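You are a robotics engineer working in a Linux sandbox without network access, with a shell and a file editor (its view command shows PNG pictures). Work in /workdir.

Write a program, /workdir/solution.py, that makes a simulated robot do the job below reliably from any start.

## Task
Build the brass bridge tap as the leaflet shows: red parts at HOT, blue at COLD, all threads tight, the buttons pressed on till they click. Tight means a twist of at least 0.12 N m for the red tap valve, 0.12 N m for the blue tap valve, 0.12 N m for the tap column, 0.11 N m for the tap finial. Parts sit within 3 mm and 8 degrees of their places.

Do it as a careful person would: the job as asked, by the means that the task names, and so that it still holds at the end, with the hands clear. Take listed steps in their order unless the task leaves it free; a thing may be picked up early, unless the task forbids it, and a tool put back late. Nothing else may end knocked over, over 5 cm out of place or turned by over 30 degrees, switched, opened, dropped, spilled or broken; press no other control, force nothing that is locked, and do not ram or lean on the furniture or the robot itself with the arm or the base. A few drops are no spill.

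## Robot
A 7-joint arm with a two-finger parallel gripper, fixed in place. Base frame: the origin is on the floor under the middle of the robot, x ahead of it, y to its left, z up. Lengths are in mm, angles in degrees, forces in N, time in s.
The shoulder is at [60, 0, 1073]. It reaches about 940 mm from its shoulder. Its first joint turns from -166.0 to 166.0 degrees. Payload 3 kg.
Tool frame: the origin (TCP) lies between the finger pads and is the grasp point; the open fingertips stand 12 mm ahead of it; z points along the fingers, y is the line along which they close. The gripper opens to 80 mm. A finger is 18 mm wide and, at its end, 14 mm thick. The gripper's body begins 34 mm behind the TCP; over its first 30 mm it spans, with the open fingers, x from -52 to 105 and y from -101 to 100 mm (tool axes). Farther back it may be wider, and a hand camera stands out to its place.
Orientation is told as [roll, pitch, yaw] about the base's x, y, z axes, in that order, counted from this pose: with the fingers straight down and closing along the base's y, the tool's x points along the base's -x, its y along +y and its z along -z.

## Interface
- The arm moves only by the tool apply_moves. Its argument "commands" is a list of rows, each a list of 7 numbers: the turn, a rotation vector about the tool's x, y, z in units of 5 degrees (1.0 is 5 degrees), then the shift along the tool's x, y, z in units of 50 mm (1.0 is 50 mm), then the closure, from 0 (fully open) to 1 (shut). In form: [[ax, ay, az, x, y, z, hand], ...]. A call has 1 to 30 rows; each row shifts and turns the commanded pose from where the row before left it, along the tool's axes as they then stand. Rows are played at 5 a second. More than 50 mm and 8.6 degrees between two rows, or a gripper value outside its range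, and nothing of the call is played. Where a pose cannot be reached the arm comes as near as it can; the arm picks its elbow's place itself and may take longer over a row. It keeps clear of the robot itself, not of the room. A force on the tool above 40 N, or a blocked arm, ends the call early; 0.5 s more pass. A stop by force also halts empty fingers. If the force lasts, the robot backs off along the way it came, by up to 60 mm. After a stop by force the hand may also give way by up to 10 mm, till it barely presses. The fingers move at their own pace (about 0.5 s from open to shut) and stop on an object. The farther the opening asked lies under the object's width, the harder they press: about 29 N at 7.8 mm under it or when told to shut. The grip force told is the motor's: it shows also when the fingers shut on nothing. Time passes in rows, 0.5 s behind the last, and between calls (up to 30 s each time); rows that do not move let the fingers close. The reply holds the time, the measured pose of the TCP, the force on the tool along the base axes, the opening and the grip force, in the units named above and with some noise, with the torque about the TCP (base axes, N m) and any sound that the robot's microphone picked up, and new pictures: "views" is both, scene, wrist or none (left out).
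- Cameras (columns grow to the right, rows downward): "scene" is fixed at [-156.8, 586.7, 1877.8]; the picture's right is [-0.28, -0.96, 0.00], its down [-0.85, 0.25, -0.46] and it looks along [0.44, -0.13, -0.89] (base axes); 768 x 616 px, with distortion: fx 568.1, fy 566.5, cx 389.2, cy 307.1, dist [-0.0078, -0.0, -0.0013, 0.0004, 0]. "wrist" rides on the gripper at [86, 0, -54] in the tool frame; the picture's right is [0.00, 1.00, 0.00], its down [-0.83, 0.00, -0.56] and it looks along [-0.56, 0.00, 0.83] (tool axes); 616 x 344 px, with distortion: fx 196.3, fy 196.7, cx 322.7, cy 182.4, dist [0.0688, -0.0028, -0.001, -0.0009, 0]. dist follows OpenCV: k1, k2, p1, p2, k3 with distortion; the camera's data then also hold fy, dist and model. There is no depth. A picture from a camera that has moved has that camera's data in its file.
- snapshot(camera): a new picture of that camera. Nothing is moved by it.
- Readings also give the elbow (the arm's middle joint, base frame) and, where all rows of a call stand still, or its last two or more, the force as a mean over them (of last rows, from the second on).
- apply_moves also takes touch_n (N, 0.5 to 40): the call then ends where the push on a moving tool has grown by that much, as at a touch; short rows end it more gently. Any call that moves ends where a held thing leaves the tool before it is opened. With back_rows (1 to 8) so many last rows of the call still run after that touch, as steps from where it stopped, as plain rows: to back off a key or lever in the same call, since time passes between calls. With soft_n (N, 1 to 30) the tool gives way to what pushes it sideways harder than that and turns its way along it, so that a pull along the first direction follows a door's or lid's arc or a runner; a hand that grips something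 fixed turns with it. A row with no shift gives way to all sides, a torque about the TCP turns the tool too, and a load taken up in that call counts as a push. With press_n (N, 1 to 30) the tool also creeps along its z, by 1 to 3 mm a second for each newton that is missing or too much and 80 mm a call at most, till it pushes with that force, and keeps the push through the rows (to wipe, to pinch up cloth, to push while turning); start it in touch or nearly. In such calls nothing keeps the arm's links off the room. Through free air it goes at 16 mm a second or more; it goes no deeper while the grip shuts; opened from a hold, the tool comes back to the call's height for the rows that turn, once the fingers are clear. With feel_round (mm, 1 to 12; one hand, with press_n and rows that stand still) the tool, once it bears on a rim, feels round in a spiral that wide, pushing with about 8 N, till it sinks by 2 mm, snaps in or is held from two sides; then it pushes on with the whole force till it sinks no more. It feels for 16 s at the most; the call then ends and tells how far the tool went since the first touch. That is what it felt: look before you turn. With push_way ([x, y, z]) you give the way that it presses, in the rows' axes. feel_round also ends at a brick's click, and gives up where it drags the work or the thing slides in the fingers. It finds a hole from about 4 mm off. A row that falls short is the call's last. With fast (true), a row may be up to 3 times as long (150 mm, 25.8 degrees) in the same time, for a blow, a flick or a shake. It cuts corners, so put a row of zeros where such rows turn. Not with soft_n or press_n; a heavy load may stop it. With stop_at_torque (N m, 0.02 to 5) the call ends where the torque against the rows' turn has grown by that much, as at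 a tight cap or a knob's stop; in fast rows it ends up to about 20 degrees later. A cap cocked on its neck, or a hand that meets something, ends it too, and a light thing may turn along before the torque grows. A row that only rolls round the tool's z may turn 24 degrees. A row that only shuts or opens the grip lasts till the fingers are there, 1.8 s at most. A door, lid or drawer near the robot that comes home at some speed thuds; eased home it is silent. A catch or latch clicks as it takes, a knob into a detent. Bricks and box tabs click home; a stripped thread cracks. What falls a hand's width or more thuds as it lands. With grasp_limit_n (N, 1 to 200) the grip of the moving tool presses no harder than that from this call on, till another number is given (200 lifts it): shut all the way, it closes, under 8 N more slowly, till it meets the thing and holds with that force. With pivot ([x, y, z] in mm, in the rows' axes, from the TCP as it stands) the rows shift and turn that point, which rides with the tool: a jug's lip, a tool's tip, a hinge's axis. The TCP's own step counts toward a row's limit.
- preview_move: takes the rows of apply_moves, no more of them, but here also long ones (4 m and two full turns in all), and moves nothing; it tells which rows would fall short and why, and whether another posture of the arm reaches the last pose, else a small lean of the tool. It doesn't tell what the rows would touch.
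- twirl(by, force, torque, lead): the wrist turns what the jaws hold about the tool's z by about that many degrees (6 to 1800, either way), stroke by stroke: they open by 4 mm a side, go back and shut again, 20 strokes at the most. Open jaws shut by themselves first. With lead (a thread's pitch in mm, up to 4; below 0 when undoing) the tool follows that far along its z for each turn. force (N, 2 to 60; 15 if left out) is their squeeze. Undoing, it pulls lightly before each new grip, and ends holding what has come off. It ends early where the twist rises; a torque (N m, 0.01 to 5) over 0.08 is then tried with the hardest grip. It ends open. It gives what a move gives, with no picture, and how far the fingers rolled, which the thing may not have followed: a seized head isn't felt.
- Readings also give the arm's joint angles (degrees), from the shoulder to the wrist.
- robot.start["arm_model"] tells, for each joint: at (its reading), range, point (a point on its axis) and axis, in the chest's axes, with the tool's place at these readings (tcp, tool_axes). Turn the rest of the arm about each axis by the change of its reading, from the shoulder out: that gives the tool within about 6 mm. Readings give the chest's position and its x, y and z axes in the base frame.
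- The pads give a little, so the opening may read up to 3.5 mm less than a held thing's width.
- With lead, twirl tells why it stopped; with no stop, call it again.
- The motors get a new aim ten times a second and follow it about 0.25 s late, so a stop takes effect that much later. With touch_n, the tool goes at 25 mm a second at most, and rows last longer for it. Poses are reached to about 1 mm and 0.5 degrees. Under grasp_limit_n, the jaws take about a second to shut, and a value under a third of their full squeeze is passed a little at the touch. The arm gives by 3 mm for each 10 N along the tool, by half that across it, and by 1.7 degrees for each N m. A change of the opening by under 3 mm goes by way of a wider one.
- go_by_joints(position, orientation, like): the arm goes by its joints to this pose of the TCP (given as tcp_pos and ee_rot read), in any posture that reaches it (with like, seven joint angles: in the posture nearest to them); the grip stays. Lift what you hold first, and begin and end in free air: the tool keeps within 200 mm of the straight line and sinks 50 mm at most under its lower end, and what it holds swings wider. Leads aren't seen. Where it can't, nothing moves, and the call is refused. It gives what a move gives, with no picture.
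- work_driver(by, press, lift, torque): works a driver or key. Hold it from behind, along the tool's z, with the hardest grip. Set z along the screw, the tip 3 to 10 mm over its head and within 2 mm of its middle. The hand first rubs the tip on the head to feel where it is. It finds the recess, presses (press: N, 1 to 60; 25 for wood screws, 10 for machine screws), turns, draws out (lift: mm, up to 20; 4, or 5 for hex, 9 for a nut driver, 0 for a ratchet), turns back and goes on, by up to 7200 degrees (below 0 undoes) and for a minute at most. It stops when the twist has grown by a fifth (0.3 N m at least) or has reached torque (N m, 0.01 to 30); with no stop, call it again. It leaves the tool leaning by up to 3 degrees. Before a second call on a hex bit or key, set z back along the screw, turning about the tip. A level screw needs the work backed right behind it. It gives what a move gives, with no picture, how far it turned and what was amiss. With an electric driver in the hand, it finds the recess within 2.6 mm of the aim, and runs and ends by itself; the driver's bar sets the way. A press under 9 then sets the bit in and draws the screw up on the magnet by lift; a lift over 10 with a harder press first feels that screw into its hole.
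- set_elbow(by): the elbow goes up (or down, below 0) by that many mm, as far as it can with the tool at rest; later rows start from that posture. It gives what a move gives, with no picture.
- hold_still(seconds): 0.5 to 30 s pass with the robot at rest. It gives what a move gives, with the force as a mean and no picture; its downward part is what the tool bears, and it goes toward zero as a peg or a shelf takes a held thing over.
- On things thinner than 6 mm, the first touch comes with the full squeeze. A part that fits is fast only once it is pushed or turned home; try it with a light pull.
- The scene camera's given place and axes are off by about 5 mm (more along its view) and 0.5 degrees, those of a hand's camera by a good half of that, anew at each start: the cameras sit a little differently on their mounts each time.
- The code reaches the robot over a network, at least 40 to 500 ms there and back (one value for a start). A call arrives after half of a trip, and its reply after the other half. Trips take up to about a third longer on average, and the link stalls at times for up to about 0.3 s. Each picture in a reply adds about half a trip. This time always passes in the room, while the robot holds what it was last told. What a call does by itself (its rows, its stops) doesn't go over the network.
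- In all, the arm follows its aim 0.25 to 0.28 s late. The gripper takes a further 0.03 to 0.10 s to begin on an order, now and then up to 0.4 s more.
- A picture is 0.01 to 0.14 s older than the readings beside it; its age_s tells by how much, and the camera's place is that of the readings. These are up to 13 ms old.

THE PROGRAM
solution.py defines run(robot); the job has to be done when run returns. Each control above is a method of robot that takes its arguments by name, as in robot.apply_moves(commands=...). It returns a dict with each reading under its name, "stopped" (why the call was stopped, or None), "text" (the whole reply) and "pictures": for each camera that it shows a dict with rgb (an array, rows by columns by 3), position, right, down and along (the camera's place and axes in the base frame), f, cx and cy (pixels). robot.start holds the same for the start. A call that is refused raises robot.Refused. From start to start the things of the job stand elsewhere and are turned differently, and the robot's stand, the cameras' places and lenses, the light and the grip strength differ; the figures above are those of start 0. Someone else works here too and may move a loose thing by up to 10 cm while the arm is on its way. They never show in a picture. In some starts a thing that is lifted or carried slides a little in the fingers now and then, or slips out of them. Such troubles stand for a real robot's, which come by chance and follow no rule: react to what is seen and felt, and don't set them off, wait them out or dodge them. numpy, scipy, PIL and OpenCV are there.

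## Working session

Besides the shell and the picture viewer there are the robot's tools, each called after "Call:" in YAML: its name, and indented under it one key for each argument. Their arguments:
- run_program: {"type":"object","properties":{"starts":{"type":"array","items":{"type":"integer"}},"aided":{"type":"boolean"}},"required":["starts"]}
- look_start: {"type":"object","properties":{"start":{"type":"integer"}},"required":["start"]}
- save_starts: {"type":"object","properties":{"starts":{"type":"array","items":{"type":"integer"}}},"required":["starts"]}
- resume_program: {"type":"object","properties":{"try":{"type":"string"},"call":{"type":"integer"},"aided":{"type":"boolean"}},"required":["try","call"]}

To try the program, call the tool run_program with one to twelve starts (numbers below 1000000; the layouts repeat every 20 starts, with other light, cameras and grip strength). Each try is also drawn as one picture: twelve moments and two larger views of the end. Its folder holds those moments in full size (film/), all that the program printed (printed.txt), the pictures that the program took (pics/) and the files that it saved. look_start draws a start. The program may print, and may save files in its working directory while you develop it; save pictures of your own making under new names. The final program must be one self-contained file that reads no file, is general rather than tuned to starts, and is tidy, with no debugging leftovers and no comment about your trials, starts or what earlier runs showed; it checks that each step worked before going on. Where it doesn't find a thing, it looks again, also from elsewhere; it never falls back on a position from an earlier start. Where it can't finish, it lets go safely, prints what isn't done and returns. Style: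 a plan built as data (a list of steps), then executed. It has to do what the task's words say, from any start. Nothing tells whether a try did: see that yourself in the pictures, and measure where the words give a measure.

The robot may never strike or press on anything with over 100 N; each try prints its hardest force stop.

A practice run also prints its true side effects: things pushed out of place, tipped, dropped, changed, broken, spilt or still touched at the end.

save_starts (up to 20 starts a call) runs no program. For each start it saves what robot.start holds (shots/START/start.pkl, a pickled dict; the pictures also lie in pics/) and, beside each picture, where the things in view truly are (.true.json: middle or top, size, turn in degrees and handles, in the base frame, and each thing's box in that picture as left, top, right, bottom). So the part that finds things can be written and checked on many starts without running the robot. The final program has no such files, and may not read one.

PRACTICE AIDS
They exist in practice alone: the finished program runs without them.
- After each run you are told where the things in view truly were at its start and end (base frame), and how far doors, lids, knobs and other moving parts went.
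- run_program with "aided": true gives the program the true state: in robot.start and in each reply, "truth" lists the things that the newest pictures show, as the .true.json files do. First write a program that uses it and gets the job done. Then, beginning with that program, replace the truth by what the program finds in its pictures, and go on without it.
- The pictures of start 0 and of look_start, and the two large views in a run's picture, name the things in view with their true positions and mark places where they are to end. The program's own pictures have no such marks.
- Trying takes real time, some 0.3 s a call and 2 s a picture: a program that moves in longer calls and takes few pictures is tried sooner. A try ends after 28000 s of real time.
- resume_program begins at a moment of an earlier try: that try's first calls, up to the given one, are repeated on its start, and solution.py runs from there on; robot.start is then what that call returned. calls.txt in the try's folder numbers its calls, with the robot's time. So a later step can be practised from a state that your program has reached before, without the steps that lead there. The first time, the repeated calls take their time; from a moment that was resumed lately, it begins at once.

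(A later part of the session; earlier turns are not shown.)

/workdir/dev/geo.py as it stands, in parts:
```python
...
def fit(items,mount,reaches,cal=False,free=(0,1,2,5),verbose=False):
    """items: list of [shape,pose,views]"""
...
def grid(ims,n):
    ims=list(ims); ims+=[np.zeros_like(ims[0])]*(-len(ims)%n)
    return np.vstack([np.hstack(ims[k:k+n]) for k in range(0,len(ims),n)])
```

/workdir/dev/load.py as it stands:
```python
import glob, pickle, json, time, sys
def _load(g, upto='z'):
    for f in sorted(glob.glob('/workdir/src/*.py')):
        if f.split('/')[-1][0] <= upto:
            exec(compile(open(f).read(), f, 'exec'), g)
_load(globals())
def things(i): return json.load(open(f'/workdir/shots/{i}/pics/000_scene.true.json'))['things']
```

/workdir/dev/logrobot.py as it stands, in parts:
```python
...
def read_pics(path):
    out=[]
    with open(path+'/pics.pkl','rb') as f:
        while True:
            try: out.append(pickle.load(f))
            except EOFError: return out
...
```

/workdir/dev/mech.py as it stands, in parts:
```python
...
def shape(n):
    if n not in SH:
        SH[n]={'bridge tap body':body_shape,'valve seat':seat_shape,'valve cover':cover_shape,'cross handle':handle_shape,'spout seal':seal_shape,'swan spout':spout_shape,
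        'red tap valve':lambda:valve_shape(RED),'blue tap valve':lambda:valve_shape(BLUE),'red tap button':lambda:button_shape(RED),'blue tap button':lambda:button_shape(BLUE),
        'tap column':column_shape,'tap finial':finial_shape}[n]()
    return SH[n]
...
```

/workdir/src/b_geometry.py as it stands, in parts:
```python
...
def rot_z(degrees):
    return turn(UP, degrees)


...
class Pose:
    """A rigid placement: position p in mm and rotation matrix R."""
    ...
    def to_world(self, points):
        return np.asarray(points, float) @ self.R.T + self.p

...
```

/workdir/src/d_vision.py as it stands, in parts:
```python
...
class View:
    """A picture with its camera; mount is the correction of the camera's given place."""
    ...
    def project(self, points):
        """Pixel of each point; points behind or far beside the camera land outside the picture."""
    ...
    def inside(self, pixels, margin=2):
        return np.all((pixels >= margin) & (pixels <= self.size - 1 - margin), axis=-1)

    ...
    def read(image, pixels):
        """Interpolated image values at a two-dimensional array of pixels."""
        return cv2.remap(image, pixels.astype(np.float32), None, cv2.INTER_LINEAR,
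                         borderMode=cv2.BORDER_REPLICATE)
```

Call:
run_program:
  starts: [20,21,23,24,25,26,27,28,30,31]
  aided: true

```text
start 20: the program ran to its end; ended at 43 s after 26 calls; force stops 0; side effects: none; picture: runs/011_start20/film.png
truly, at the start (base frame, mm): bridge tap body middle [494.0, 590.0, 949.0], turned -28.0 degrees; valve seat middle [435.0, 472.0, 910.0], turned -123.0 degrees; valve cover middle [404.0, 411.0, 917.0], turned -165.0 degrees; cross handle middle [589.0, 235.0, 924.0], turned -13.0 degrees; valve seat middle [186.0, 654.0, 928.0], turned 85.0 degrees; valve cover middle [426.0, 338.0, 917.0], turned 180.0 degrees; cross handle middle [694.0, 124.0, 912.0], turned -112.0 degrees; spout seal middle [501.0, 329.0, 920.0], turned -23.0 degrees; swan spout middle [661.0, 364.0, 948.0], turned 45.0 degrees; spout seal middle [598.0, 355.0, 920.0], turned -83.0 degrees; red tap valve middle [351.0, 477.0, 933.0], turned 7.0 degrees; red tap button middle [318.0, 669.0, 930.0], turned -117.0 degrees; blue tap valve middle [71.0, 733.0, 933.0], turned -81.0 degrees; blue tap button middle [245.0, 556.0, 912.0], turned -4.0 degrees; tap column middle [404.0, 778.0, 968.0], turned -138.0 degrees; tap finial middle [260.0, 841.0, 921.0], turned -107.0 degrees
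truly, at the end (base frame, mm): bridge tap body middle [494.0, 590.0, 949.0], turned -28.0 degrees; valve seat middle [435.0, 472.0, 910.0], turned -123.0 degrees; valve cover middle [404.0, 411.0, 917.0], turned -165.0 degrees; cross handle middle [589.0, 235.0, 924.0], turned -13.0 degrees; valve seat middle [186.0, 654.0, 928.0], turned 85.0 degrees; valve cover middle [426.0, 338.0, 917.0], turned 180.0 degrees; cross handle middle [694.0, 124.0, 912.0], turned -112.0 degrees; spout seal middle [501.0, 329.0, 920.0], turned -23.0 degrees; swan spout middle [661.0, 364.0, 948.0], turned 45.0 degrees; spout seal middle [598.0, 355.0, 920.0], turned -83.0 degrees; red tap valve middle [351.0, 477.0, 933.0], turned 7.0 degrees; red tap button middle [318.0, 669.0, 930.0], turned -117.0 degrees; blue tap valve middle [71.0, 733.0, 933.0], turned -81.0 degrees; blue tap button middle [245.0, 556.0, 912.0], turned -4.0 degrees; tap column middle [404.0, 778.0, 968.0], turned -138.0 degrees; tap finial middle [260.0, 841.0, 921.0], turned -107.0 degrees

start 21: the program ran to its end; ended at 41 s after 26 calls; force stops 0; side effects: none; picture: runs/011_start21/film.png
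truly, at the start (base frame, mm): bridge tap body middle [233.0, 545.0, 949.0], turned -45.0 degrees; valve seat middle [50.0, 479.0, 910.0], turned -176.0 degrees; valve cover middle [188.0, 441.0, 917.0], turned 126.0 degrees; cross handle middle [390.0, 170.0, 919.0], turned 95.0 degrees; valve seat middle [116.0, 518.0, 910.0], turned 2.0 degrees; valve cover middle [406.0, 504.0, 917.0], turned 180.0 degrees; cross handle middle [547.0, 227.0, 912.0], turned -5.0 degrees; spout seal middle [211.0, 349.0, 908.0], turned -131.0 degrees; swan spout middle [316.0, 327.0, 944.0], turned 42.0 degrees; spout seal middle [351.0, 377.0, 920.0], turned -93.0 degrees; red tap valve middle [72.0, 542.0, 933.0], turned 65.0 degrees; red tap button middle [3.0, 689.0, 930.0], turned 44.0 degrees; blue tap valve middle [106.0, 768.0, 933.0], turned 160.0 degrees; blue tap button middle [-92.0, 764.0, 912.0], turned -60.0 degrees; tap column middle [17.0, 845.0, 968.0], turned -66.0 degrees; tap finial middle [97.0, 449.0, 921.0], turned -86.0 degrees
truly, at the end (base frame, mm): bridge tap body middle [233.0, 545.0, 949.0], turned -45.0 degrees; valve seat middle [50.0, 479.0, 910.0], turned -176.0 degrees; valve cover middle [188.0, 441.0, 917.0], turned 126.0 degrees; cross handle middle [390.0, 170.0, 919.0], turned 95.0 degrees; valve seat middle [116.0, 518.0, 910.0], turned 2.0 degrees; valve cover middle [406.0, 504.0, 917.0], turned 180.0 degrees; cross handle middle [547.0, 227.0, 912.0], turned -5.0 degrees; spout seal middle [211.0, 349.0, 908.0], turned -131.0 degrees; swan spout middle [316.0, 327.0, 944.0], turned 42.0 degrees; spout seal middle [351.0, 377.0, 920.0], turned -93.0 degrees; red tap valve middle [72.0, 542.0, 933.0], turned 65.0 degrees; red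 tap button middle [3.0, 689.0, 930.0], turned 44.0 degrees; blue tap valve middle [106.0, 768.0, 933.0], turned 160.0 degrees; blue tap button middle [-92.0, 764.0, 912.0], turned -60.0 degrees; tap column middle [17.0, 845.0, 968.0], turned -66.0 degrees; tap finial middle [97.0, 449.0, 921.0], turned -86.0 degrees

start 23: the program ran to its end; ended at 43 s after 27 calls; force stops 0; side effects: none; picture: runs/011_start23/film.png
truly, at the start (base frame, mm): bridge tap body middle [580.0, 116.0, 949.0], turned 172.0 degrees; valve seat middle [598.0, 278.0, 928.0], turned -171.0 degrees; valve cover middle [650.0, -18.0, 917.0], turned -117.0 degrees; cross handle middle [462.0, -394.0, 912.0], turned 12.0 degrees; valve seat middle [655.0, 332.0, 910.0], turned -174.0 degrees; valve cover middle [660.0, -346.0, 924.0], turned -119.0 degrees; cross handle middle [580.0, -120.0, 924.0], turned 104.0 degrees; spout seal middle [512.0, -123.0, 920.0], turned -135.0 degrees; swan spout middle [420.0, -76.0, 929.0], turned 179.0 degrees; spout seal middle [773.0, -232.0, 908.0], turned 0.0 degrees; red tap valve middle [517.0, 441.0, 933.0], turned -72.0 degrees; red tap button middle [583.0, 226.0, 912.0], turned 65.0 degrees; blue tap valve middle [419.0, 257.0, 933.0], turned 19.0 degrees; blue tap button middle [543.0, 289.0, 930.0], turned -123.0 degrees; tap column middle [620.0, 472.0, 968.0], turned 51.0 degrees; tap finial middle [679.0, 232.0, 921.0], turned 85.0 degrees
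truly, at the end (base frame, mm): bridge tap body middle [580.0, 116.0, 949.0], turned 172.0 degrees; valve seat middle [598.0, 278.0, 928.0], turned -171.0 degrees; valve cover middle [650.0, -18.0, 917.0], turned -117.0 degrees; cross handle middle [462.0, -394.0, 912.0], turned 12.0 degrees; valve seat middle [655.0, 332.0, 910.0], turned -174.0 degrees; valve cover middle [660.0, -346.0, 924.0], turned -119.0 degrees; cross handle middle [580.0, -120.0, 924.0], turned 104.0 degrees; spout seal middle [512.0, -123.0, 920.0], turned -135.0 degrees; swan spout middle [420.0, -76.0, 929.0], turned 179.0 degrees; spout seal middle [773.0, -232.0, 908.0], turned 0.0 degrees; red tap valve middle [517.0, 441.0, 933.0], turned -72.0 degrees; red tap button middle [583.0, 226.0, 912.0], turned 65.0 degrees; blue tap valve middle [419.0, 257.0, 933.0], turned 19.0 degrees; blue tap button middle [543.0, 289.0, 930.0], turned -123.0 degrees; tap column middle [620.0, 472.0, 968.0], turned 51.0 degrees; tap finial middle [679.0, 232.0, 921.0], turned 85.0 degrees

start 24: the program ran to its end; ended at 46 s after 26 calls; force stops 0; side effects: none; picture: runs/011_start24/film.png
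truly, at the start (base frame, mm): bridge tap body middle [358.0, 534.0, 949.0], turned -53.0 degrees; valve seat middle [217.0, 532.0, 910.0], turned -140.0 degrees; valve cover middle [655.0, 421.0, 917.0], turned -95.0 degrees; cross handle middle [260.0, 451.0, 912.0], turned 47.0 degrees; valve seat middle [339.0, 754.0, 910.0], turned 40.0 degrees; valve cover middle [499.0, 320.0, 929.0], turned -125.0 degrees; cross handle middle [492.0, 221.0, 924.0], turned -2.0 degrees; spout seal middle [693.0, 272.0, 917.0], turned 84.0 degrees; swan spout middle [573.0, 355.0, 948.0], turned 51.0 degrees; spout seal middle [329.0, 358.0, 908.0], turned -90.0 degrees; red tap valve middle [297.0, 789.0, 933.0], turned 81.0 degrees; red tap button middle [131.0, 735.0, 930.0], turned -41.0 degrees; blue tap valve middle [486.0, 613.0, 933.0], turned -44.0 degrees; blue tap button middle [111.0, 654.0, 930.0], turned -175.0 degrees; tap column middle [20.0, 724.0, 968.0], turned -106.0 degrees; tap finial middle [209.0, 486.0, 921.0], turned -41.0 degrees
truly, at the end (base frame, mm): bridge tap body middle [358.0, 534.0, 949.0], turned -53.0 degrees; valve seat middle [217.0, 532.0, 910.0], turned -140.0 degrees; valve cover middle [655.0, 421.0, 917.0], turned -95.0 degrees; cross handle middle [260.0, 451.0, 912.0], turned 47.0 degrees; valve seat middle [339.0, 754.0, 910.0], turned 40.0 degrees; valve cover middle [499.0, 320.0, 929.0], turned -125.0 degrees; cross handle middle [492.0, 221.0, 924.0], turned -2.0 degrees; spout seal middle [693.0, 272.0, 917.0], turned 84.0 degrees; swan spout middle [573.0, 355.0, 948.0], turned 51.0 degrees; spout seal middle [329.0, 358.0, 908.0], turned -90.0 degrees; red tap valve middle [297.0, 789.0, 933.0], turned 81.0 degrees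; red tap button middle [131.0, 735.0, 930.0], turned -41.0 degrees; blue tap valve middle [486.0, 613.0, 933.0], turned -44.0 degrees; blue tap button middle [111.0, 654.0, 930.0], turned -175.0 degrees; tap column middle [20.0, 724.0, 968.0], turned -106.0 degrees; tap finial middle [209.0, 486.0, 921.0], turned -41.0 degrees

start 25: the program ran to its end; ended at 42 s after 26 calls; force stops 0; side effects: none; picture: runs/011_start25/film.png
truly, at the start (base frame, mm): bridge tap body middle [584.0, 184.0, 949.0], turned -39.0 degrees; valve seat middle [239.0, 322.0, 910.0], turned -53.0 degrees; valve cover middle [511.0, -33.0, 917.0], turned -134.0 degrees; cross handle middle [708.0, -18.0, 924.0], turned -126.0 degrees; valve seat middle [412.0, 346.0, 928.0], turned 70.0 degrees; valve cover middle [793.0, -263.0, 917.0], turned 34.0 degrees; cross handle middle [705.0, -228.0, 916.0], turned 56.0 degrees; spout seal middle [392.0, 82.0, 908.0], turned 156.0 degrees; swan spout middle [823.0, 34.0, 929.0], turned 27.0 degrees; spout seal middle [786.0, -171.0, 920.0], turned -124.0 degrees; red tap valve middle [442.0, 121.0, 933.0], turned 125.0 degrees; red tap button middle [450.0, 289.0, 914.0], turned -134.0 degrees; blue tap valve middle [395.0, 496.0, 933.0], turned -169.0 degrees; blue tap button middle [316.0, 298.0, 930.0], turned 78.0 degrees; tap column middle [354.0, 180.0, 968.0], turned -5.0 degrees; tap finial middle [200.0, 351.0, 921.0], turned -114.0 degrees
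truly, at the end (base frame, mm): bridge tap body middle [584.0, 184.0, 949.0], turned -39.0 degrees; valve seat middle [239.0, 322.0, 910.0], turned -53.0 degrees; valve cover middle [511.0, -33.0, 917.0], turned -134.0 degrees; cross handle middle [708.0, -18.0, 924.0], turned -126.0 degrees; valve seat middle [412.0, 346.0, 928.0], turned 70.0 degrees; valve cover middle [793.0, -263.0, 917.0], turned 34.0 degrees; cross handle middle [705.0, -228.0, 916.0], turned 56.0 degrees; spout seal middle [392.0, 82.0, 908.0], turned 156.0 degrees; swan spout middle [823.0, 34.0, 929.0], turned 27.0 degrees; spout seal middle [786.0, -171.0, 920.0], turned -124.0 degrees; red tap valve middle [442.0, 121.0, 933.0], turned 125.0 degrees; red tap button middle [450.0, 289.0, 914.0], turned -134.0 degrees; blue tap button middle [316.0, 298.0, 930.0], turned 78.0 degrees; tap column middle [354.0, 180.0, 968.0], turned -5.0 degrees; tap finial middle [200.0, 351.0, 921.0], turned -114.0 degrees; leaflet middle [658.0, 382.0, 1037.0], turned -43.0 degrees

start 26: the program ran to its end; ended at 46 s after 26 calls; force stops 0; side effects: none; picture: runs/011_start26/film.png
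truly, at the start (base frame, mm): bridge tap body middle [414.0, 584.0, 949.0], turned -64.0 degrees; valve seat middle [283.0, 643.0, 910.0], turned 135.0 degrees; valve cover middle [317.0, 384.0, 917.0], turned 96.0 degrees; cross handle middle [363.0, 279.0, 912.0], turned 94.0 degrees; valve seat middle [86.0, 581.0, 910.0], turned -160.0 degrees; valve cover middle [657.0, 394.0, 917.0], turned 30.0 degrees; cross handle middle [542.0, 153.0, 924.0], turned -3.0 degrees; spout seal middle [701.0, 159.0, 908.0], turned -108.0 degrees; swan spout middle [579.0, 350.0, 948.0], turned 47.0 degrees; spout seal middle [513.0, 258.0, 920.0], turned -144.0 degrees; red tap valve middle [340.0, 468.0, 933.0], turned 167.0 degrees; red tap button middle [129.0, 849.0, 912.0], turned -178.0 degrees; blue tap valve middle [268.0, 763.0, 933.0], turned -71.0 degrees; blue tap button middle [100.0, 793.0, 912.0], turned 148.0 degrees; tap column middle [116.0, 539.0, 968.0], turned -167.0 degrees; tap finial middle [270.0, 474.0, 921.0], turned -77.0 degrees
truly, at the end (base frame, mm): bridge tap body middle [414.0, 584.0, 949.0], turned -64.0 degrees; valve seat middle [283.0, 643.0, 910.0], turned 135.0 degrees; valve cover middle [317.0, 384.0, 917.0], turned 96.0 degrees; cross handle middle [363.0, 279.0, 912.0], turned 94.0 degrees; valve seat middle [86.0, 581.0, 910.0], turned -160.0 degrees; valve cover middle [657.0, 394.0, 917.0], turned 30.0 degrees; cross handle middle [542.0, 153.0, 924.0], turned -3.0 degrees; spout seal middle [701.0, 159.0, 908.0], turned -108.0 degrees; swan spout middle [579.0, 350.0, 948.0], turned 47.0 degrees; spout seal middle [513.0, 258.0, 920.0], turned -144.0 degrees; red tap valve middle [340.0, 468.0, 933.0], turned 167.0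 degrees; red tap button middle [129.0, 849.0, 912.0], turned -178.0 degrees; blue tap valve middle [268.0, 763.0, 933.0], turned -71.0 degrees; blue tap button middle [100.0, 793.0, 912.0], turned 148.0 degrees; tap column middle [116.0, 539.0, 968.0], turned -167.0 degrees; tap finial middle [270.0, 474.0, 921.0], turned -77.0 degrees

start 27: the program ran to its end; ended at 167 s after 83 calls; force stops 0; side effects: none; picture: runs/011_start27/film.png
truly, at the start (base frame, mm): bridge tap body middle [617.0, 141.0, 949.0], turned 86.0 degrees; valve seat middle [524.0, 321.0, 928.0], turned -67.0 degrees; valve cover middle [470.0, -330.0, 917.0], turned 108.0 degrees; cross handle middle [491.0, 64.0, 912.0], turned 30.0 degrees; valve seat middle [493.0, 246.0, 910.0], turned -157.0 degrees; valve cover middle [693.0, -170.0, 920.0], turned 159.0 degrees; cross handle middle [550.0, -349.0, 912.0], turned 60.0 degrees; spout seal middle [434.0, -48.0, 908.0], turned 145.0 degrees; swan spout middle [714.0, -87.0, 929.0], turned 1.0 degrees; spout seal middle [634.0, -309.0, 915.0], turned 49.0 degrees; red tap valve middle [608.0, 556.0, 933.0], turned -151.0 degrees; red tap button middle [617.0, 491.0, 912.0], turned 101.0 degrees; blue tap valve middle [506.0, 557.0, 933.0], turned 105.0 degrees; blue tap button middle [570.0, 336.0, 930.0], turned -12.0 degrees; tap column middle [426.0, 450.0, 968.0], turned 173.0 degrees; tap finial middle [564.0, 421.0, 939.0], turned -20.0 degrees
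truly, at the end (base frame, mm): bridge tap body middle [617.0, 141.0, 949.0], turned 86.0 degrees; valve seat middle [524.0, 321.0, 928.0], turned -67.0 degrees; valve cover middle [470.0, -330.0, 917.0], turned 108.0 degrees; cross handle middle [491.0, 64.0, 912.0], turned 30.0 degrees; valve seat middle [493.0, 246.0, 910.0], turned -157.0 degrees; valve cover middle [693.0, -170.0, 920.0], turned 159.0 degrees; cross handle middle [550.0, -349.0, 912.0], turned 60.0 degrees; spout seal middle [434.0, -48.0, 908.0], turned 145.0 degrees; swan spout middle [714.0, -87.0, 929.0], turned 1.0 degrees; spout seal middle [634.0, -309.0, 915.0], turned 48.0 degrees; red tap valve middle [608.0, 556.0, 933.0], turned -151.0 degrees; red tap button middle [617.0, 491.0, 912.0], turned 101.0 degrees; blue tap valve middle [506.0, 557.0, 933.0], turned 105.0 degrees; blue tap button middle [570.0, 336.0, 930.0], turned -12.0 degrees; tap column middle [426.0, 450.0, 968.0], turned 173.0 degrees; tap finial middle [564.0, 421.0, 939.0], turned -20.0 degrees

start 28: the program ran to its end; ended at 47 s after 26 calls; force stops 0; side effects: none; picture: runs/011_start28/film.png
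truly, at the start (base frame, mm): bridge tap body middle [650.0, 270.0, 949.0], turned -90.0 degrees; valve seat middle [738.0, 357.0, 910.0], turned -7.0 degrees; valve cover middle [478.0, 332.0, 917.0], turned -60.0 degrees; cross handle middle [618.0, -18.0, 924.0], turned -83.0 degrees; valve seat middle [733.0, 454.0, 910.0], turned 20.0 degrees; valve cover middle [741.0, -149.0, 929.0], turned -22.0 degrees; cross handle middle [654.0, -135.0, 924.0], turned -23.0 degrees; spout seal middle [581.0, -154.0, 915.0], turned 85.0 degrees; swan spout middle [741.0, -20.0, 948.0], turned -5.0 degrees; spout seal middle [549.0, 297.0, 908.0], turned 161.0 degrees; red tap valve middle [582.0, 605.0, 933.0], turned -107.0 degrees; red tap button middle [654.0, 438.0, 930.0], turned 179.0 degrees; blue tap valve middle [529.0, 608.0, 933.0], turned 21.0 degrees; blue tap button middle [615.0, 504.0, 930.0], turned -9.0 degrees; tap column middle [542.0, 368.0, 968.0], turned -40.0 degrees; tap finial middle [747.0, 548.0, 921.0], turned -165.0 degrees
truly, at the end (base frame, mm): bridge tap body middle [650.0, 270.0, 949.0], turned -90.0 degrees; valve seat middle [738.0, 357.0, 910.0], turned -7.0 degrees; valve cover middle [478.0, 332.0, 917.0], turned -60.0 degrees; cross handle middle [618.0, -18.0, 924.0], turned -83.0 degrees; valve seat middle [733.0, 454.0, 910.0], turned 20.0 degrees; valve cover middle [741.0, -149.0, 929.0], turned -22.0 degrees; cross handle middle [654.0, -135.0, 924.0], turned -23.0 degrees; spout seal middle [581.0, -154.0, 915.0], turned 85.0 degrees; swan spout middle [741.0, -20.0, 948.0], turned -5.0 degrees; spout seal middle [549.0, 297.0, 908.0], turned 161.0 degrees; red tap valve middle [582.0, 605.0, 933.0], turned -107.0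 degrees; red tap button middle [654.0, 438.0, 930.0], turned 179.0 degrees; blue tap valve middle [529.0, 608.0, 933.0], turned 21.0 degrees; blue tap button middle [615.0, 504.0, 930.0], turned -9.0 degrees; tap column middle [542.0, 368.0, 968.0], turned -40.0 degrees; tap finial middle [747.0, 548.0, 921.0], turned -165.0 degrees

start 30: the program ran to its end; ended at 48 s after 26 calls; force stops 0; side effects: none; picture: runs/011_start30/film.png
truly, at the start (base frame, mm): bridge tap body middle [250.0, 585.0, 949.0], turned -53.0 degrees; valve seat middle [-45.0, 672.0, 910.0], turned 145.0 degrees; valve cover middle [163.0, 473.0, 917.0], turned -76.0 degrees; cross handle middle [378.0, 403.0, 924.0], turned 120.0 degrees; valve seat middle [128.0, 869.0, 910.0], turned 178.0 degrees; valve cover middle [417.0, 336.0, 929.0], turned -170.0 degrees; cross handle middle [535.0, 338.0, 924.0], turned 125.0 degrees; spout seal middle [390.0, 631.0, 908.0], turned 150.0 degrees; swan spout middle [537.0, 446.0, 948.0], turned 44.0 degrees; spout seal middle [347.0, 279.0, 908.0], turned 163.0 degrees; red tap valve middle [19.0, 600.0, 933.0], turned 98.0 degrees; red tap button middle [164.0, 846.0, 912.0], turned -138.0 degrees; blue tap valve middle [270.0, 748.0, 933.0], turned 50.0 degrees; blue tap button middle [75.0, 737.0, 930.0], turned -44.0 degrees; tap column middle [-50.0, 792.0, 968.0], turned 59.0 degrees; tap finial middle [97.0, 598.0, 914.0], turned 45.0 degrees
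truly, at the end (base frame, mm): bridge tap body middle [250.0, 585.0, 949.0], turned -53.0 degrees; valve cover middle [163.0, 473.0, 917.0], turned -76.0 degrees; cross handle middle [378.0, 403.0, 924.0], turned 120.0 degrees; valve seat middle [128.0, 869.0, 910.0], turned 178.0 degrees; valve cover middle [417.0, 336.0, 929.0], turned -170.0 degrees; cross handle middle [535.0, 338.0, 924.0], turned 125.0 degrees; spout seal middle [390.0, 631.0, 908.0], turned 150.0 degrees; swan spout middle [537.0, 446.0, 948.0], turned 44.0 degrees; spout seal middle [347.0, 279.0, 908.0], turned 163.0 degrees; red tap button middle [164.0, 846.0, 912.0], turned -138.0 degrees; blue tap valve middle [270.0, 748.0, 933.0], turned 50.0 degrees; parts block middle [56.0, 721.0, 913.0], turned -45.0 degrees; leaflet middle [549.0, 675.0, 1037.0], turned -49.0 degrees; parts board middle [498.0, 386.0, 924.0], turned -45.0 degrees

start 31: the program ran to its end; ended at 45 s after 26 calls; force stops 0; side effects: none; picture: runs/011_start31/film.png
truly, at the start (base frame, mm): bridge tap body middle [647.0, -358.0, 949.0], turned -131.0 degrees; valve seat middle [842.0, -183.0, 928.0], turned 167.0 degrees; valve cover middle [377.0, -357.0, 917.0], turned 79.0 degrees; cross handle middle [280.0, -509.0, 919.0], turned 3.0 degrees; valve seat middle [762.0, -370.0, 910.0], turned -139.0 degrees; valve cover middle [512.0, -322.0, 917.0], turned -24.0 degrees; cross handle middle [300.0, -627.0, 912.0], turned -28.0 degrees; spout seal middle [603.0, -562.0, 908.0], turned -141.0 degrees; swan spout middle [514.0, -572.0, 935.0], turned -141.0 degrees; spout seal middle [448.0, -463.0, 920.0], turned 105.0 degrees; red tap valve middle [648.0, -194.0,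 933.0], turned 125.0 degrees; red tap button middle [714.0, -130.0, 930.0], turned 49.0 degrees; blue tap valve middle [942.0, -10.0, 933.0], turned -150.0 degrees; blue tap button middle [735.0, -22.0, 912.0], turned 74.0 degrees; tap column middle [550.0, -268.0, 968.0], turned 43.0 degrees; tap finial middle [896.0, -192.0, 921.0], turned -105.0 degrees
truly, at the end (base frame, mm): bridge tap body middle [647.0, -358.0, 949.0], turned -131.0 degrees; valve seat middle [842.0, -183.0, 928.0], turned 167.0 degrees; valve cover middle [377.0, -357.0, 917.0], turned 79.0 degrees; cross handle middle [280.0, -509.0, 919.0], turned 3.0 degrees; valve seat middle [762.0, -370.0, 910.0], turned -139.0 degrees; valve cover middle [512.0, -322.0, 917.0], turned -24.0 degrees; cross handle middle [300.0, -627.0, 912.0], turned -28.0 degrees; spout seal middle [603.0, -562.0, 908.0], turned -141.0 degrees; swan spout middle [514.0, -572.0, 935.0], turned -141.0 degrees; spout seal middle [448.0, -463.0, 920.0], turned 105.0 degrees; red tap valve middle [648.0, -194.0, 933.0], turned 125.0 degrees; red tap button middle [714.0, -130.0, 930.0], turned 49.0 degrees; blue tap valve middle [942.0, -10.0, 933.0], turned -150.0 degrees; blue tap button middle [735.0, -22.0, 912.0], turned 74.0 degrees; tap column middle [550.0, -268.0, 968.0], turned 43.0 degrees; tap finial middle [896.0, -192.0, 921.0], turned -105.0 degrees
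```

```bash
cd /workdir; for d in runs/011*; do echo $d $(stat -c '%w' $d/trace.txt | cut -c12-19) $(stat -c '%y' $d/trace.txt | cut -c12-19) $(grep -c -E "stopped|reach" $d/trace.txt) $(head -1 $d/trace.txt); done; grep "# hull" runs/011_start27/trace.txt | cut -c1-140
```

```text
runs/011_start20 19:03:25 19:04:13 0 # layout 0
runs/011_start21 19:03:48 19:04:35 0 # layout 1
runs/011_start23 19:03:25 19:04:14 0 # layout 3
runs/011_start24 19:03:01 19:03:52 0 # layout 4
runs/011_start25 19:03:01 19:03:51 0 # layout 5
runs/011_start26 19:03:25 19:04:17 0 # layout 6
runs/011_start27 19:03:01 19:05:34 27 # layout 7
runs/011_start28 19:03:24 19:04:14 0 # layout 8
runs/011_start30 19:03:01 19:03:54 0 # layout 10
runs/011_start31 19:03:46 19:04:36 0 # layout 11
# hull 0 0 True down in tool [0.002 0.002 1.   ] height 12.3 stopped in row 7: the force on the tool changed by as much as was asked; the co
# hull -20 0 True down in tool [-0.339  0.002  0.941] height 14.8 stopped in row 6: the force on the tool changed by as much as was asked; t
# hull -35 0 True down in tool [-0.575 -0.001  0.818] height 15.7 stopped in row 5: the force on the tool changed by as much as was asked; t
# hull -50 0 True down in tool [-0.766 -0.002  0.643] height 15.0 stopped in row 6: the force on the tool changed by as much as was asked; t
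# hull -62 0 True down in tool [-0.881  0.002  0.473] height 24.7 stopped in row 7: the force on the tool changed by as much as was asked; t
# hull -75 0 False down in tool [-0.965 -0.002  0.262] height 78.9 None
# hull 15 0 True down in tool [ 0.255 -0.002  0.967] height 14.7 stopped in row 6: the force on the tool changed by as much as was asked; th
# hull 25 0 True down in tool [ 0.421 -0.     0.907] height 15.1 stopped in row 6: the force on the tool changed by as much as was asked; th
# hull 35 0 True down in tool [ 0.574 -0.001  0.819] height 15.6 stopped in row 11: the force on the tool changed by as much as was asked; t
# hull 50 0 True down in tool [0.765 0.001 0.644] height 41.6 stopped in row 10: the force on the tool changed by as much as was asked; the 
# hull 0 20 True down in tool [0.002 0.347 0.938] height 16.2 stopped in row 6: the force on the tool changed by as much as was asked; the c
# hull 0 35 True down in tool [0.    0.572 0.82 ] height 24.8 stopped in row 7: the force on the tool changed by as much as was asked; the c
# hull 0 -20 True down in tool [ 0.    -0.344  0.939] height 16.4 stopped in row 5: the force on the tool changed by as much as was asked; t
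# hull 0 -35 True down in tool [ 0.002 -0.571  0.821] height 25.1 stopped in row 7: the force on the tool changed by as much as was asked; t
```

```bash
cd /workdir; python - <<'EOF'
import sys; sys.path.insert(0,'/workdir/dev')
from geo import *
from logrobot import *
ims=[]
def draw(pic,rd):
    v=View(pic,Pose()); T=Pose(rd['tcp_pos'],Rotation.from_euler('xyz',rd['ee_rot'],degrees=True).as_matrix()@DOWNWARD)
    c=v.project(T.to_world(vec(20,0,-70))); 
    if not v.inside(c,40): return
    r=int(170*v.focal[0]/np.linalg.norm(T.p-v.eye)); z=500/(2*r)
    M=np.array([[z,0,250-z*c[0]],[0,z,250-z*c[1]]]); im=cv2.warpAffine(v.rgb[:,:,::-1].copy(),M,(500,500),flags=cv2.INTER_CUBIC)
    def box(x,y,zz,col):
        P=np.array(list(itertools.product(x,y,zz)),float); q=v.project(T.to_world(P))*z+M[:,2]
        for i in range(8):
            for j in range(i):
                if (P[i]!=P[j]).sum()==1: cv2.line(im,tuple(q[i].astype(int)),tuple(q[j].astype(int)),col,1)
    box((-32,32),(-101,101),(-34,-103),(0,255,0)); box((65,105),(-45,45),(-42,-85),(0,255,255))
    ims.append(im)
for p in read_pics('runs/011_start27'):
    if 'scene' in p['pictures']: draw(p['pictures']['scene'],p['reading'])
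for k in range(20):
    s=pickle.load(open(f'shots/{k}/start.pkl','rb')); draw(s['pictures']['scene'],s)
print(len(ims)); cv2.imwrite('tmp/a.png',grid(ims[:6],3))
EOF
```

```text
16
```

View /workdir/tmp/a.png

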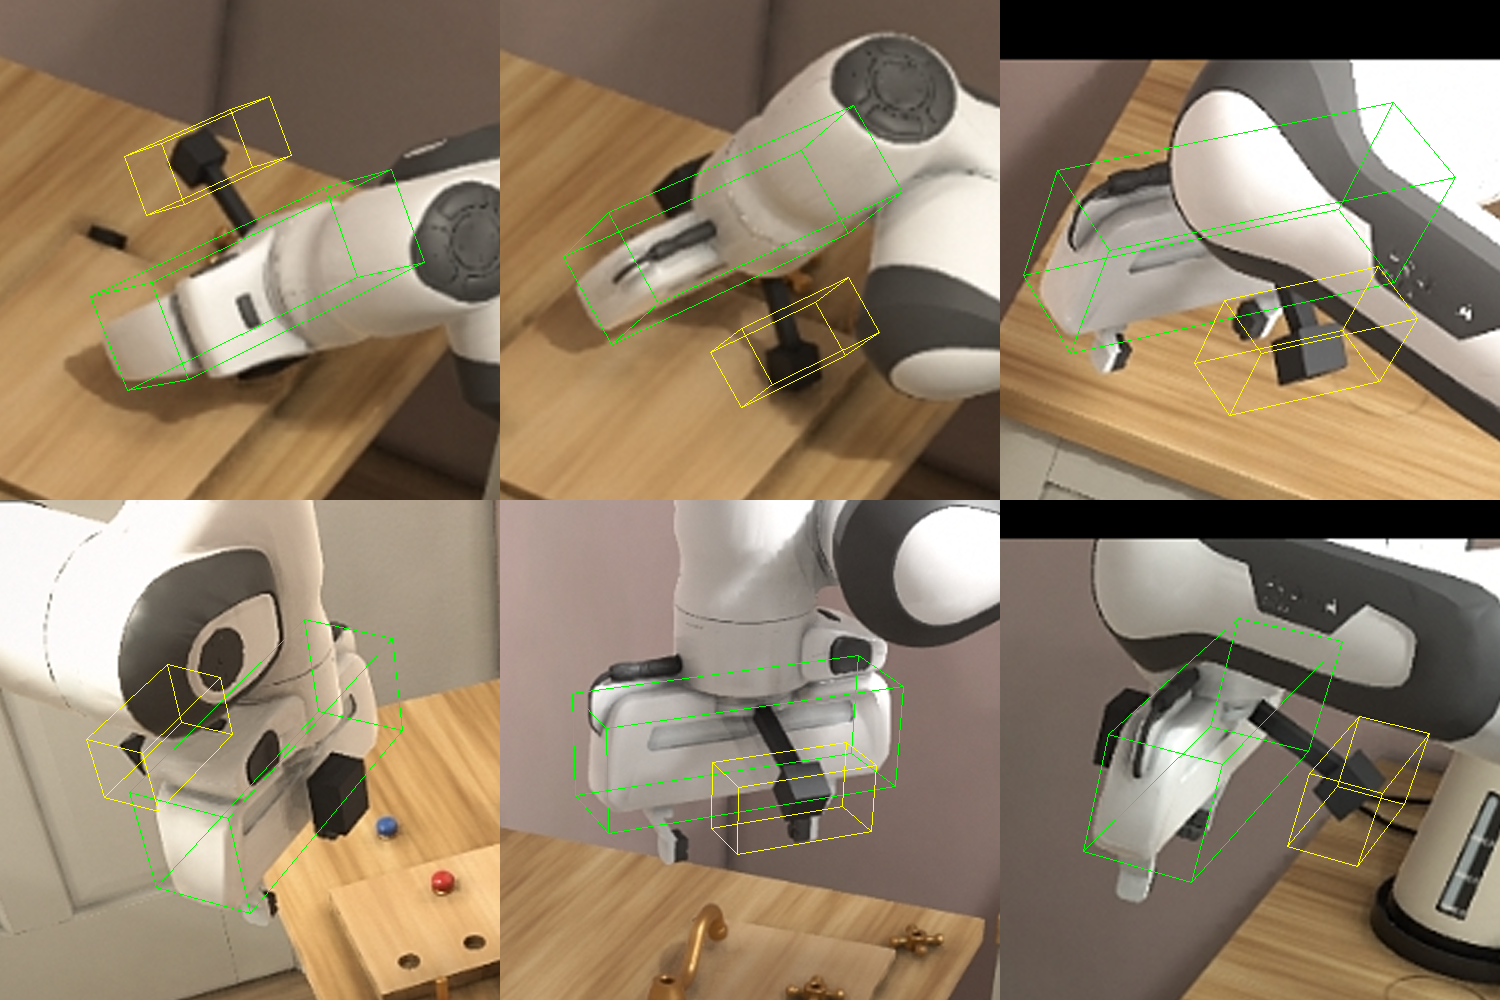

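```bash
cd /workdir; python - <<'EOF'
import sys; sys.path.insert(0,'/workdir/dev')
from geo import *
from logrobot import *
ims=[]
for d,idx in (('runs/011_start27',(0,2,4,6,8,11)),('runs/011_start31',(1,3,6,9)),('runs/011_start25',(2,7))):
    P=read_pics(d); ims+=[P[i]['pictures']['wrist']['rgb'][:,:,::-1] for i in idx]
cv2.imwrite('tmp/a.png',grid(ims,3))
EOF
```

```text
(no output)
```

View /workdir/tmp/a.png

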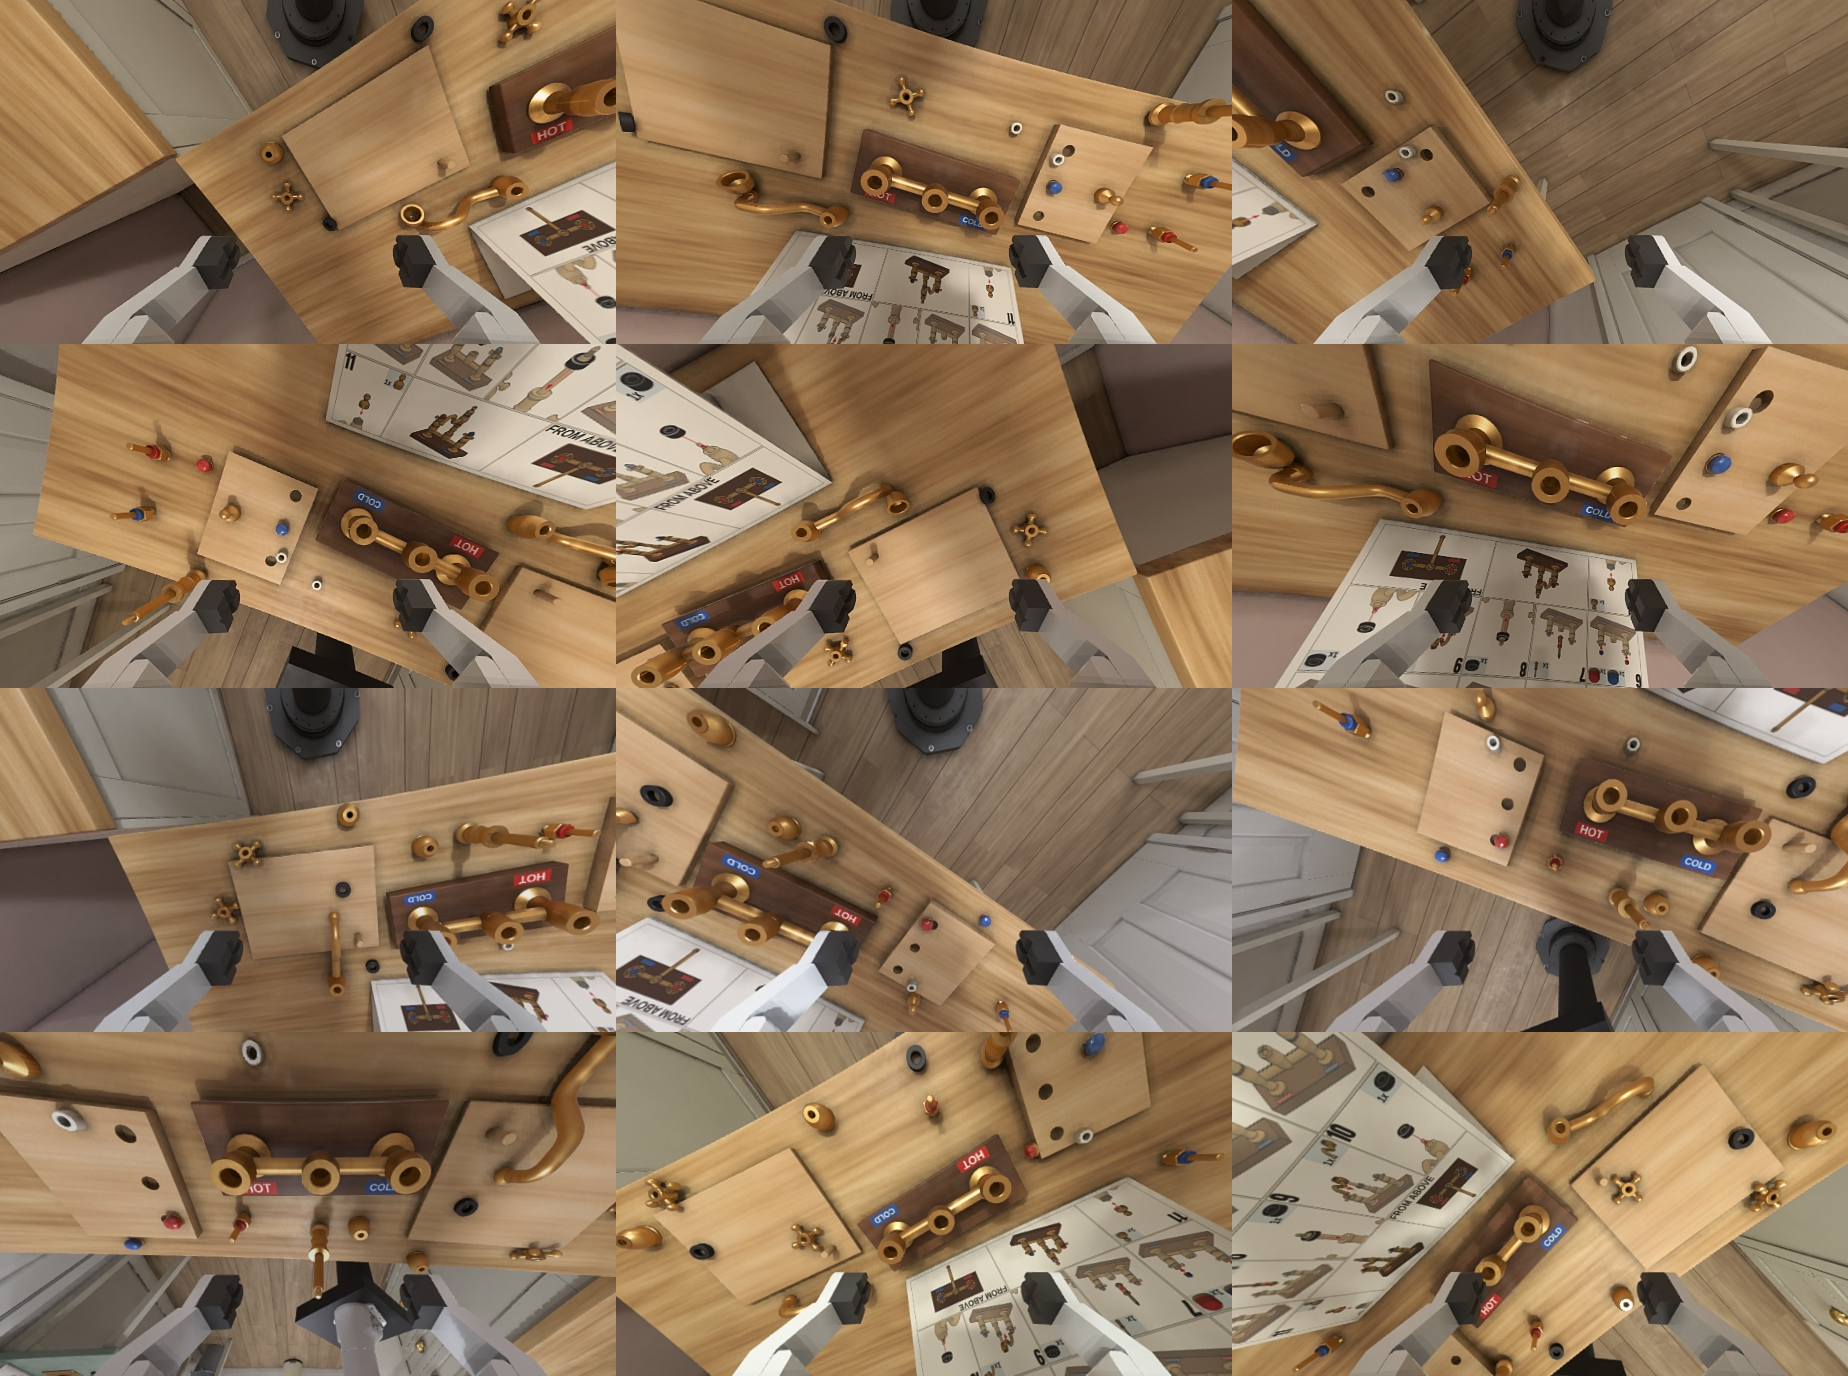

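```bash
cd /workdir; cat > tmp/d1.py <<'EOF'
import sys; sys.path.insert(0,'/workdir/dev')
from mech import *
out={}
furn={}
for d in sorted(glob.glob('runs/011*')):
    n=int(d.split('start')[1]); P=[p for p in read_pics(d) if p['tag'] in('near','far','body') and 'wrist' in p['pictures']][:13]
    mount=Pose(); vs=[View(p['pictures']['wrist'],mount) for p in P]; t=things(n%20)[0]
    it=[[shape(t['name']),Pose((*t['centre'][:2],903.7),rot_z(t['yaw'])),vs]]
    t0=time.time(); fit(it,mount,[5,4,3,2,2,1.5,1.5],cal=True); b=it[0][1]
    print(n,(b.p-(*t['centre'][:2],903.7)).round(2),round(b.yaw-t['yaw'],2),mount.p.round(2),Rotation.from_matrix(mount.R).as_rotvec(degrees=True).round(2),round(time.time()-t0,1))
    seen={x['name']:x for p in P for x in p['truth'] if x['name'] in('leaflet','parts block','parts board')}
    for x in seen.values(): print('   ',x['name'],x['centre'],x['size'],x['yaw'],x['tilt'],x['foot_top_z'])
    out[n]=dict(mount=(mount.p,mount.R),body=(b.p,b.R),furn=seen)
pickle.dump(out,open('tmp/cal.pkl','wb'))
EOF
python tmp/d1.py
```

```text
20 [-0.32  0.45  0.59] -0.03 [-0.38  2.27 -2.38] [0.23 0.27 0.26] 0.9
21 [0.69 0.14 0.96] 0.03 [ 2.6  -0.76 -1.35] [ 0.26 -0.23  0.27] 1.0
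23 [-0.68 -0.    0.95] -0.28 [-1.02  0.97  0.76] [-0.08  0.22 -0.21] 1.0
24 [ 0.03 -0.46 -0.94] -0.26 [-2.26  0.43  5.79] [-0.39  0.18 -0.02] 1.0
25 [-0.03  0.73  0.46] 0.05 [-3.02  0.96 -0.41] [ 0.12 -0.13  0.16] 1.1
26 [-0.93 -0.43  1.42] -0.18 [ 3.43  2.18 -1.02] [ 0.11  0.08 -0.04] 0.9
27 [ 0.48  0.21 -3.04] -0.28 [3.85 0.96 3.35] [-0.27 -0.    0.28] 0.9
28 [0.49 0.73 1.56] -0.01 [ 1.3   1.34 -2.51] [0.37 0.06 0.01] 0.9
30 [-0.44 -0.42  0.83] 0.23 [ 0.19 -1.13 -2.44] [ 0.01 -0.1   0.05] 1.1
31 [-0.25  1.21  1.03] -0.08 [0.99 1.74 3.53] [0.1  0.01 0.01] 1.0
```

```bash
cd /workdir; python - <<'EOF'
import sys; sys.path.insert(0,'/workdir/dev')
from mech import *
S={}
for d in sorted(glob.glob('runs/0[01]*')):
    try: P=read_pics(d)
    except Exception: continue
    for p in P:
        for x in p['truth'] or []:
            if x['name'] in('leaflet','parts block','parts board'): S[d[-2:],x['name']]={k:v for k,v in x.items() if k!='box'}
for k,v in S.items(): print(k,v)
P=read_pics('runs/011_start30'); print([len(p['truth']) for p in P])
EOF
```

```text
('27', 'parts board') {'name': 'parts board', 'centre': [556.0, -175.0, 924.0], 'size': [250.0, 200.0, 40.0], 'yaw': -90.0, 'tilt': 0, 'foot_top_z': [904.0, 944.0]}
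[16, 16, 16, 16, 16, 16, 16, 16, 16, 16, 16, 16, 16]
```

```bash
cd /workdir; cat > tmp/d2.py <<'EOF'
import sys; sys.path.insert(0,'/workdir/dev')
from mech import *
cal=pickle.load(open('tmp/cal.pkl','rb'))
ims=[]
for n,z in ((30,915.7),(27,921.7)):
    P=read_pics(f'runs/011_start{n}')[:13]; mount=Pose(*cal[n]['mount']); b=Pose(*cal[n]['body'])
    yaw=-45 if n==30 else -90
    a,c=np.meshgrid(np.arange(-620,620,1.0),np.arange(420,-280,-1.0))
    W=Pose((*b.p[:2],z),rot_z(yaw)).to_world(np.dstack([a,c,0*a]))
    st=[]
    for p in P:
        v=View(p['pictures']['wrist'],mount); uv=v.project(W); im=v.read(v.rgb,uv).astype('f4'); im[~v.inside(uv)]=np.nan; im[uv[...,1]>232]=np.nan; st.append(im)
    ims.append(np.nan_to_num(np.nanmedian(st,0))[...,::-1].astype('u1'))
cv2.imwrite('tmp/a.png',np.vstack(ims))
EOF
python tmp/d2.py 2>/dev/null
```

```text
(no output)
```

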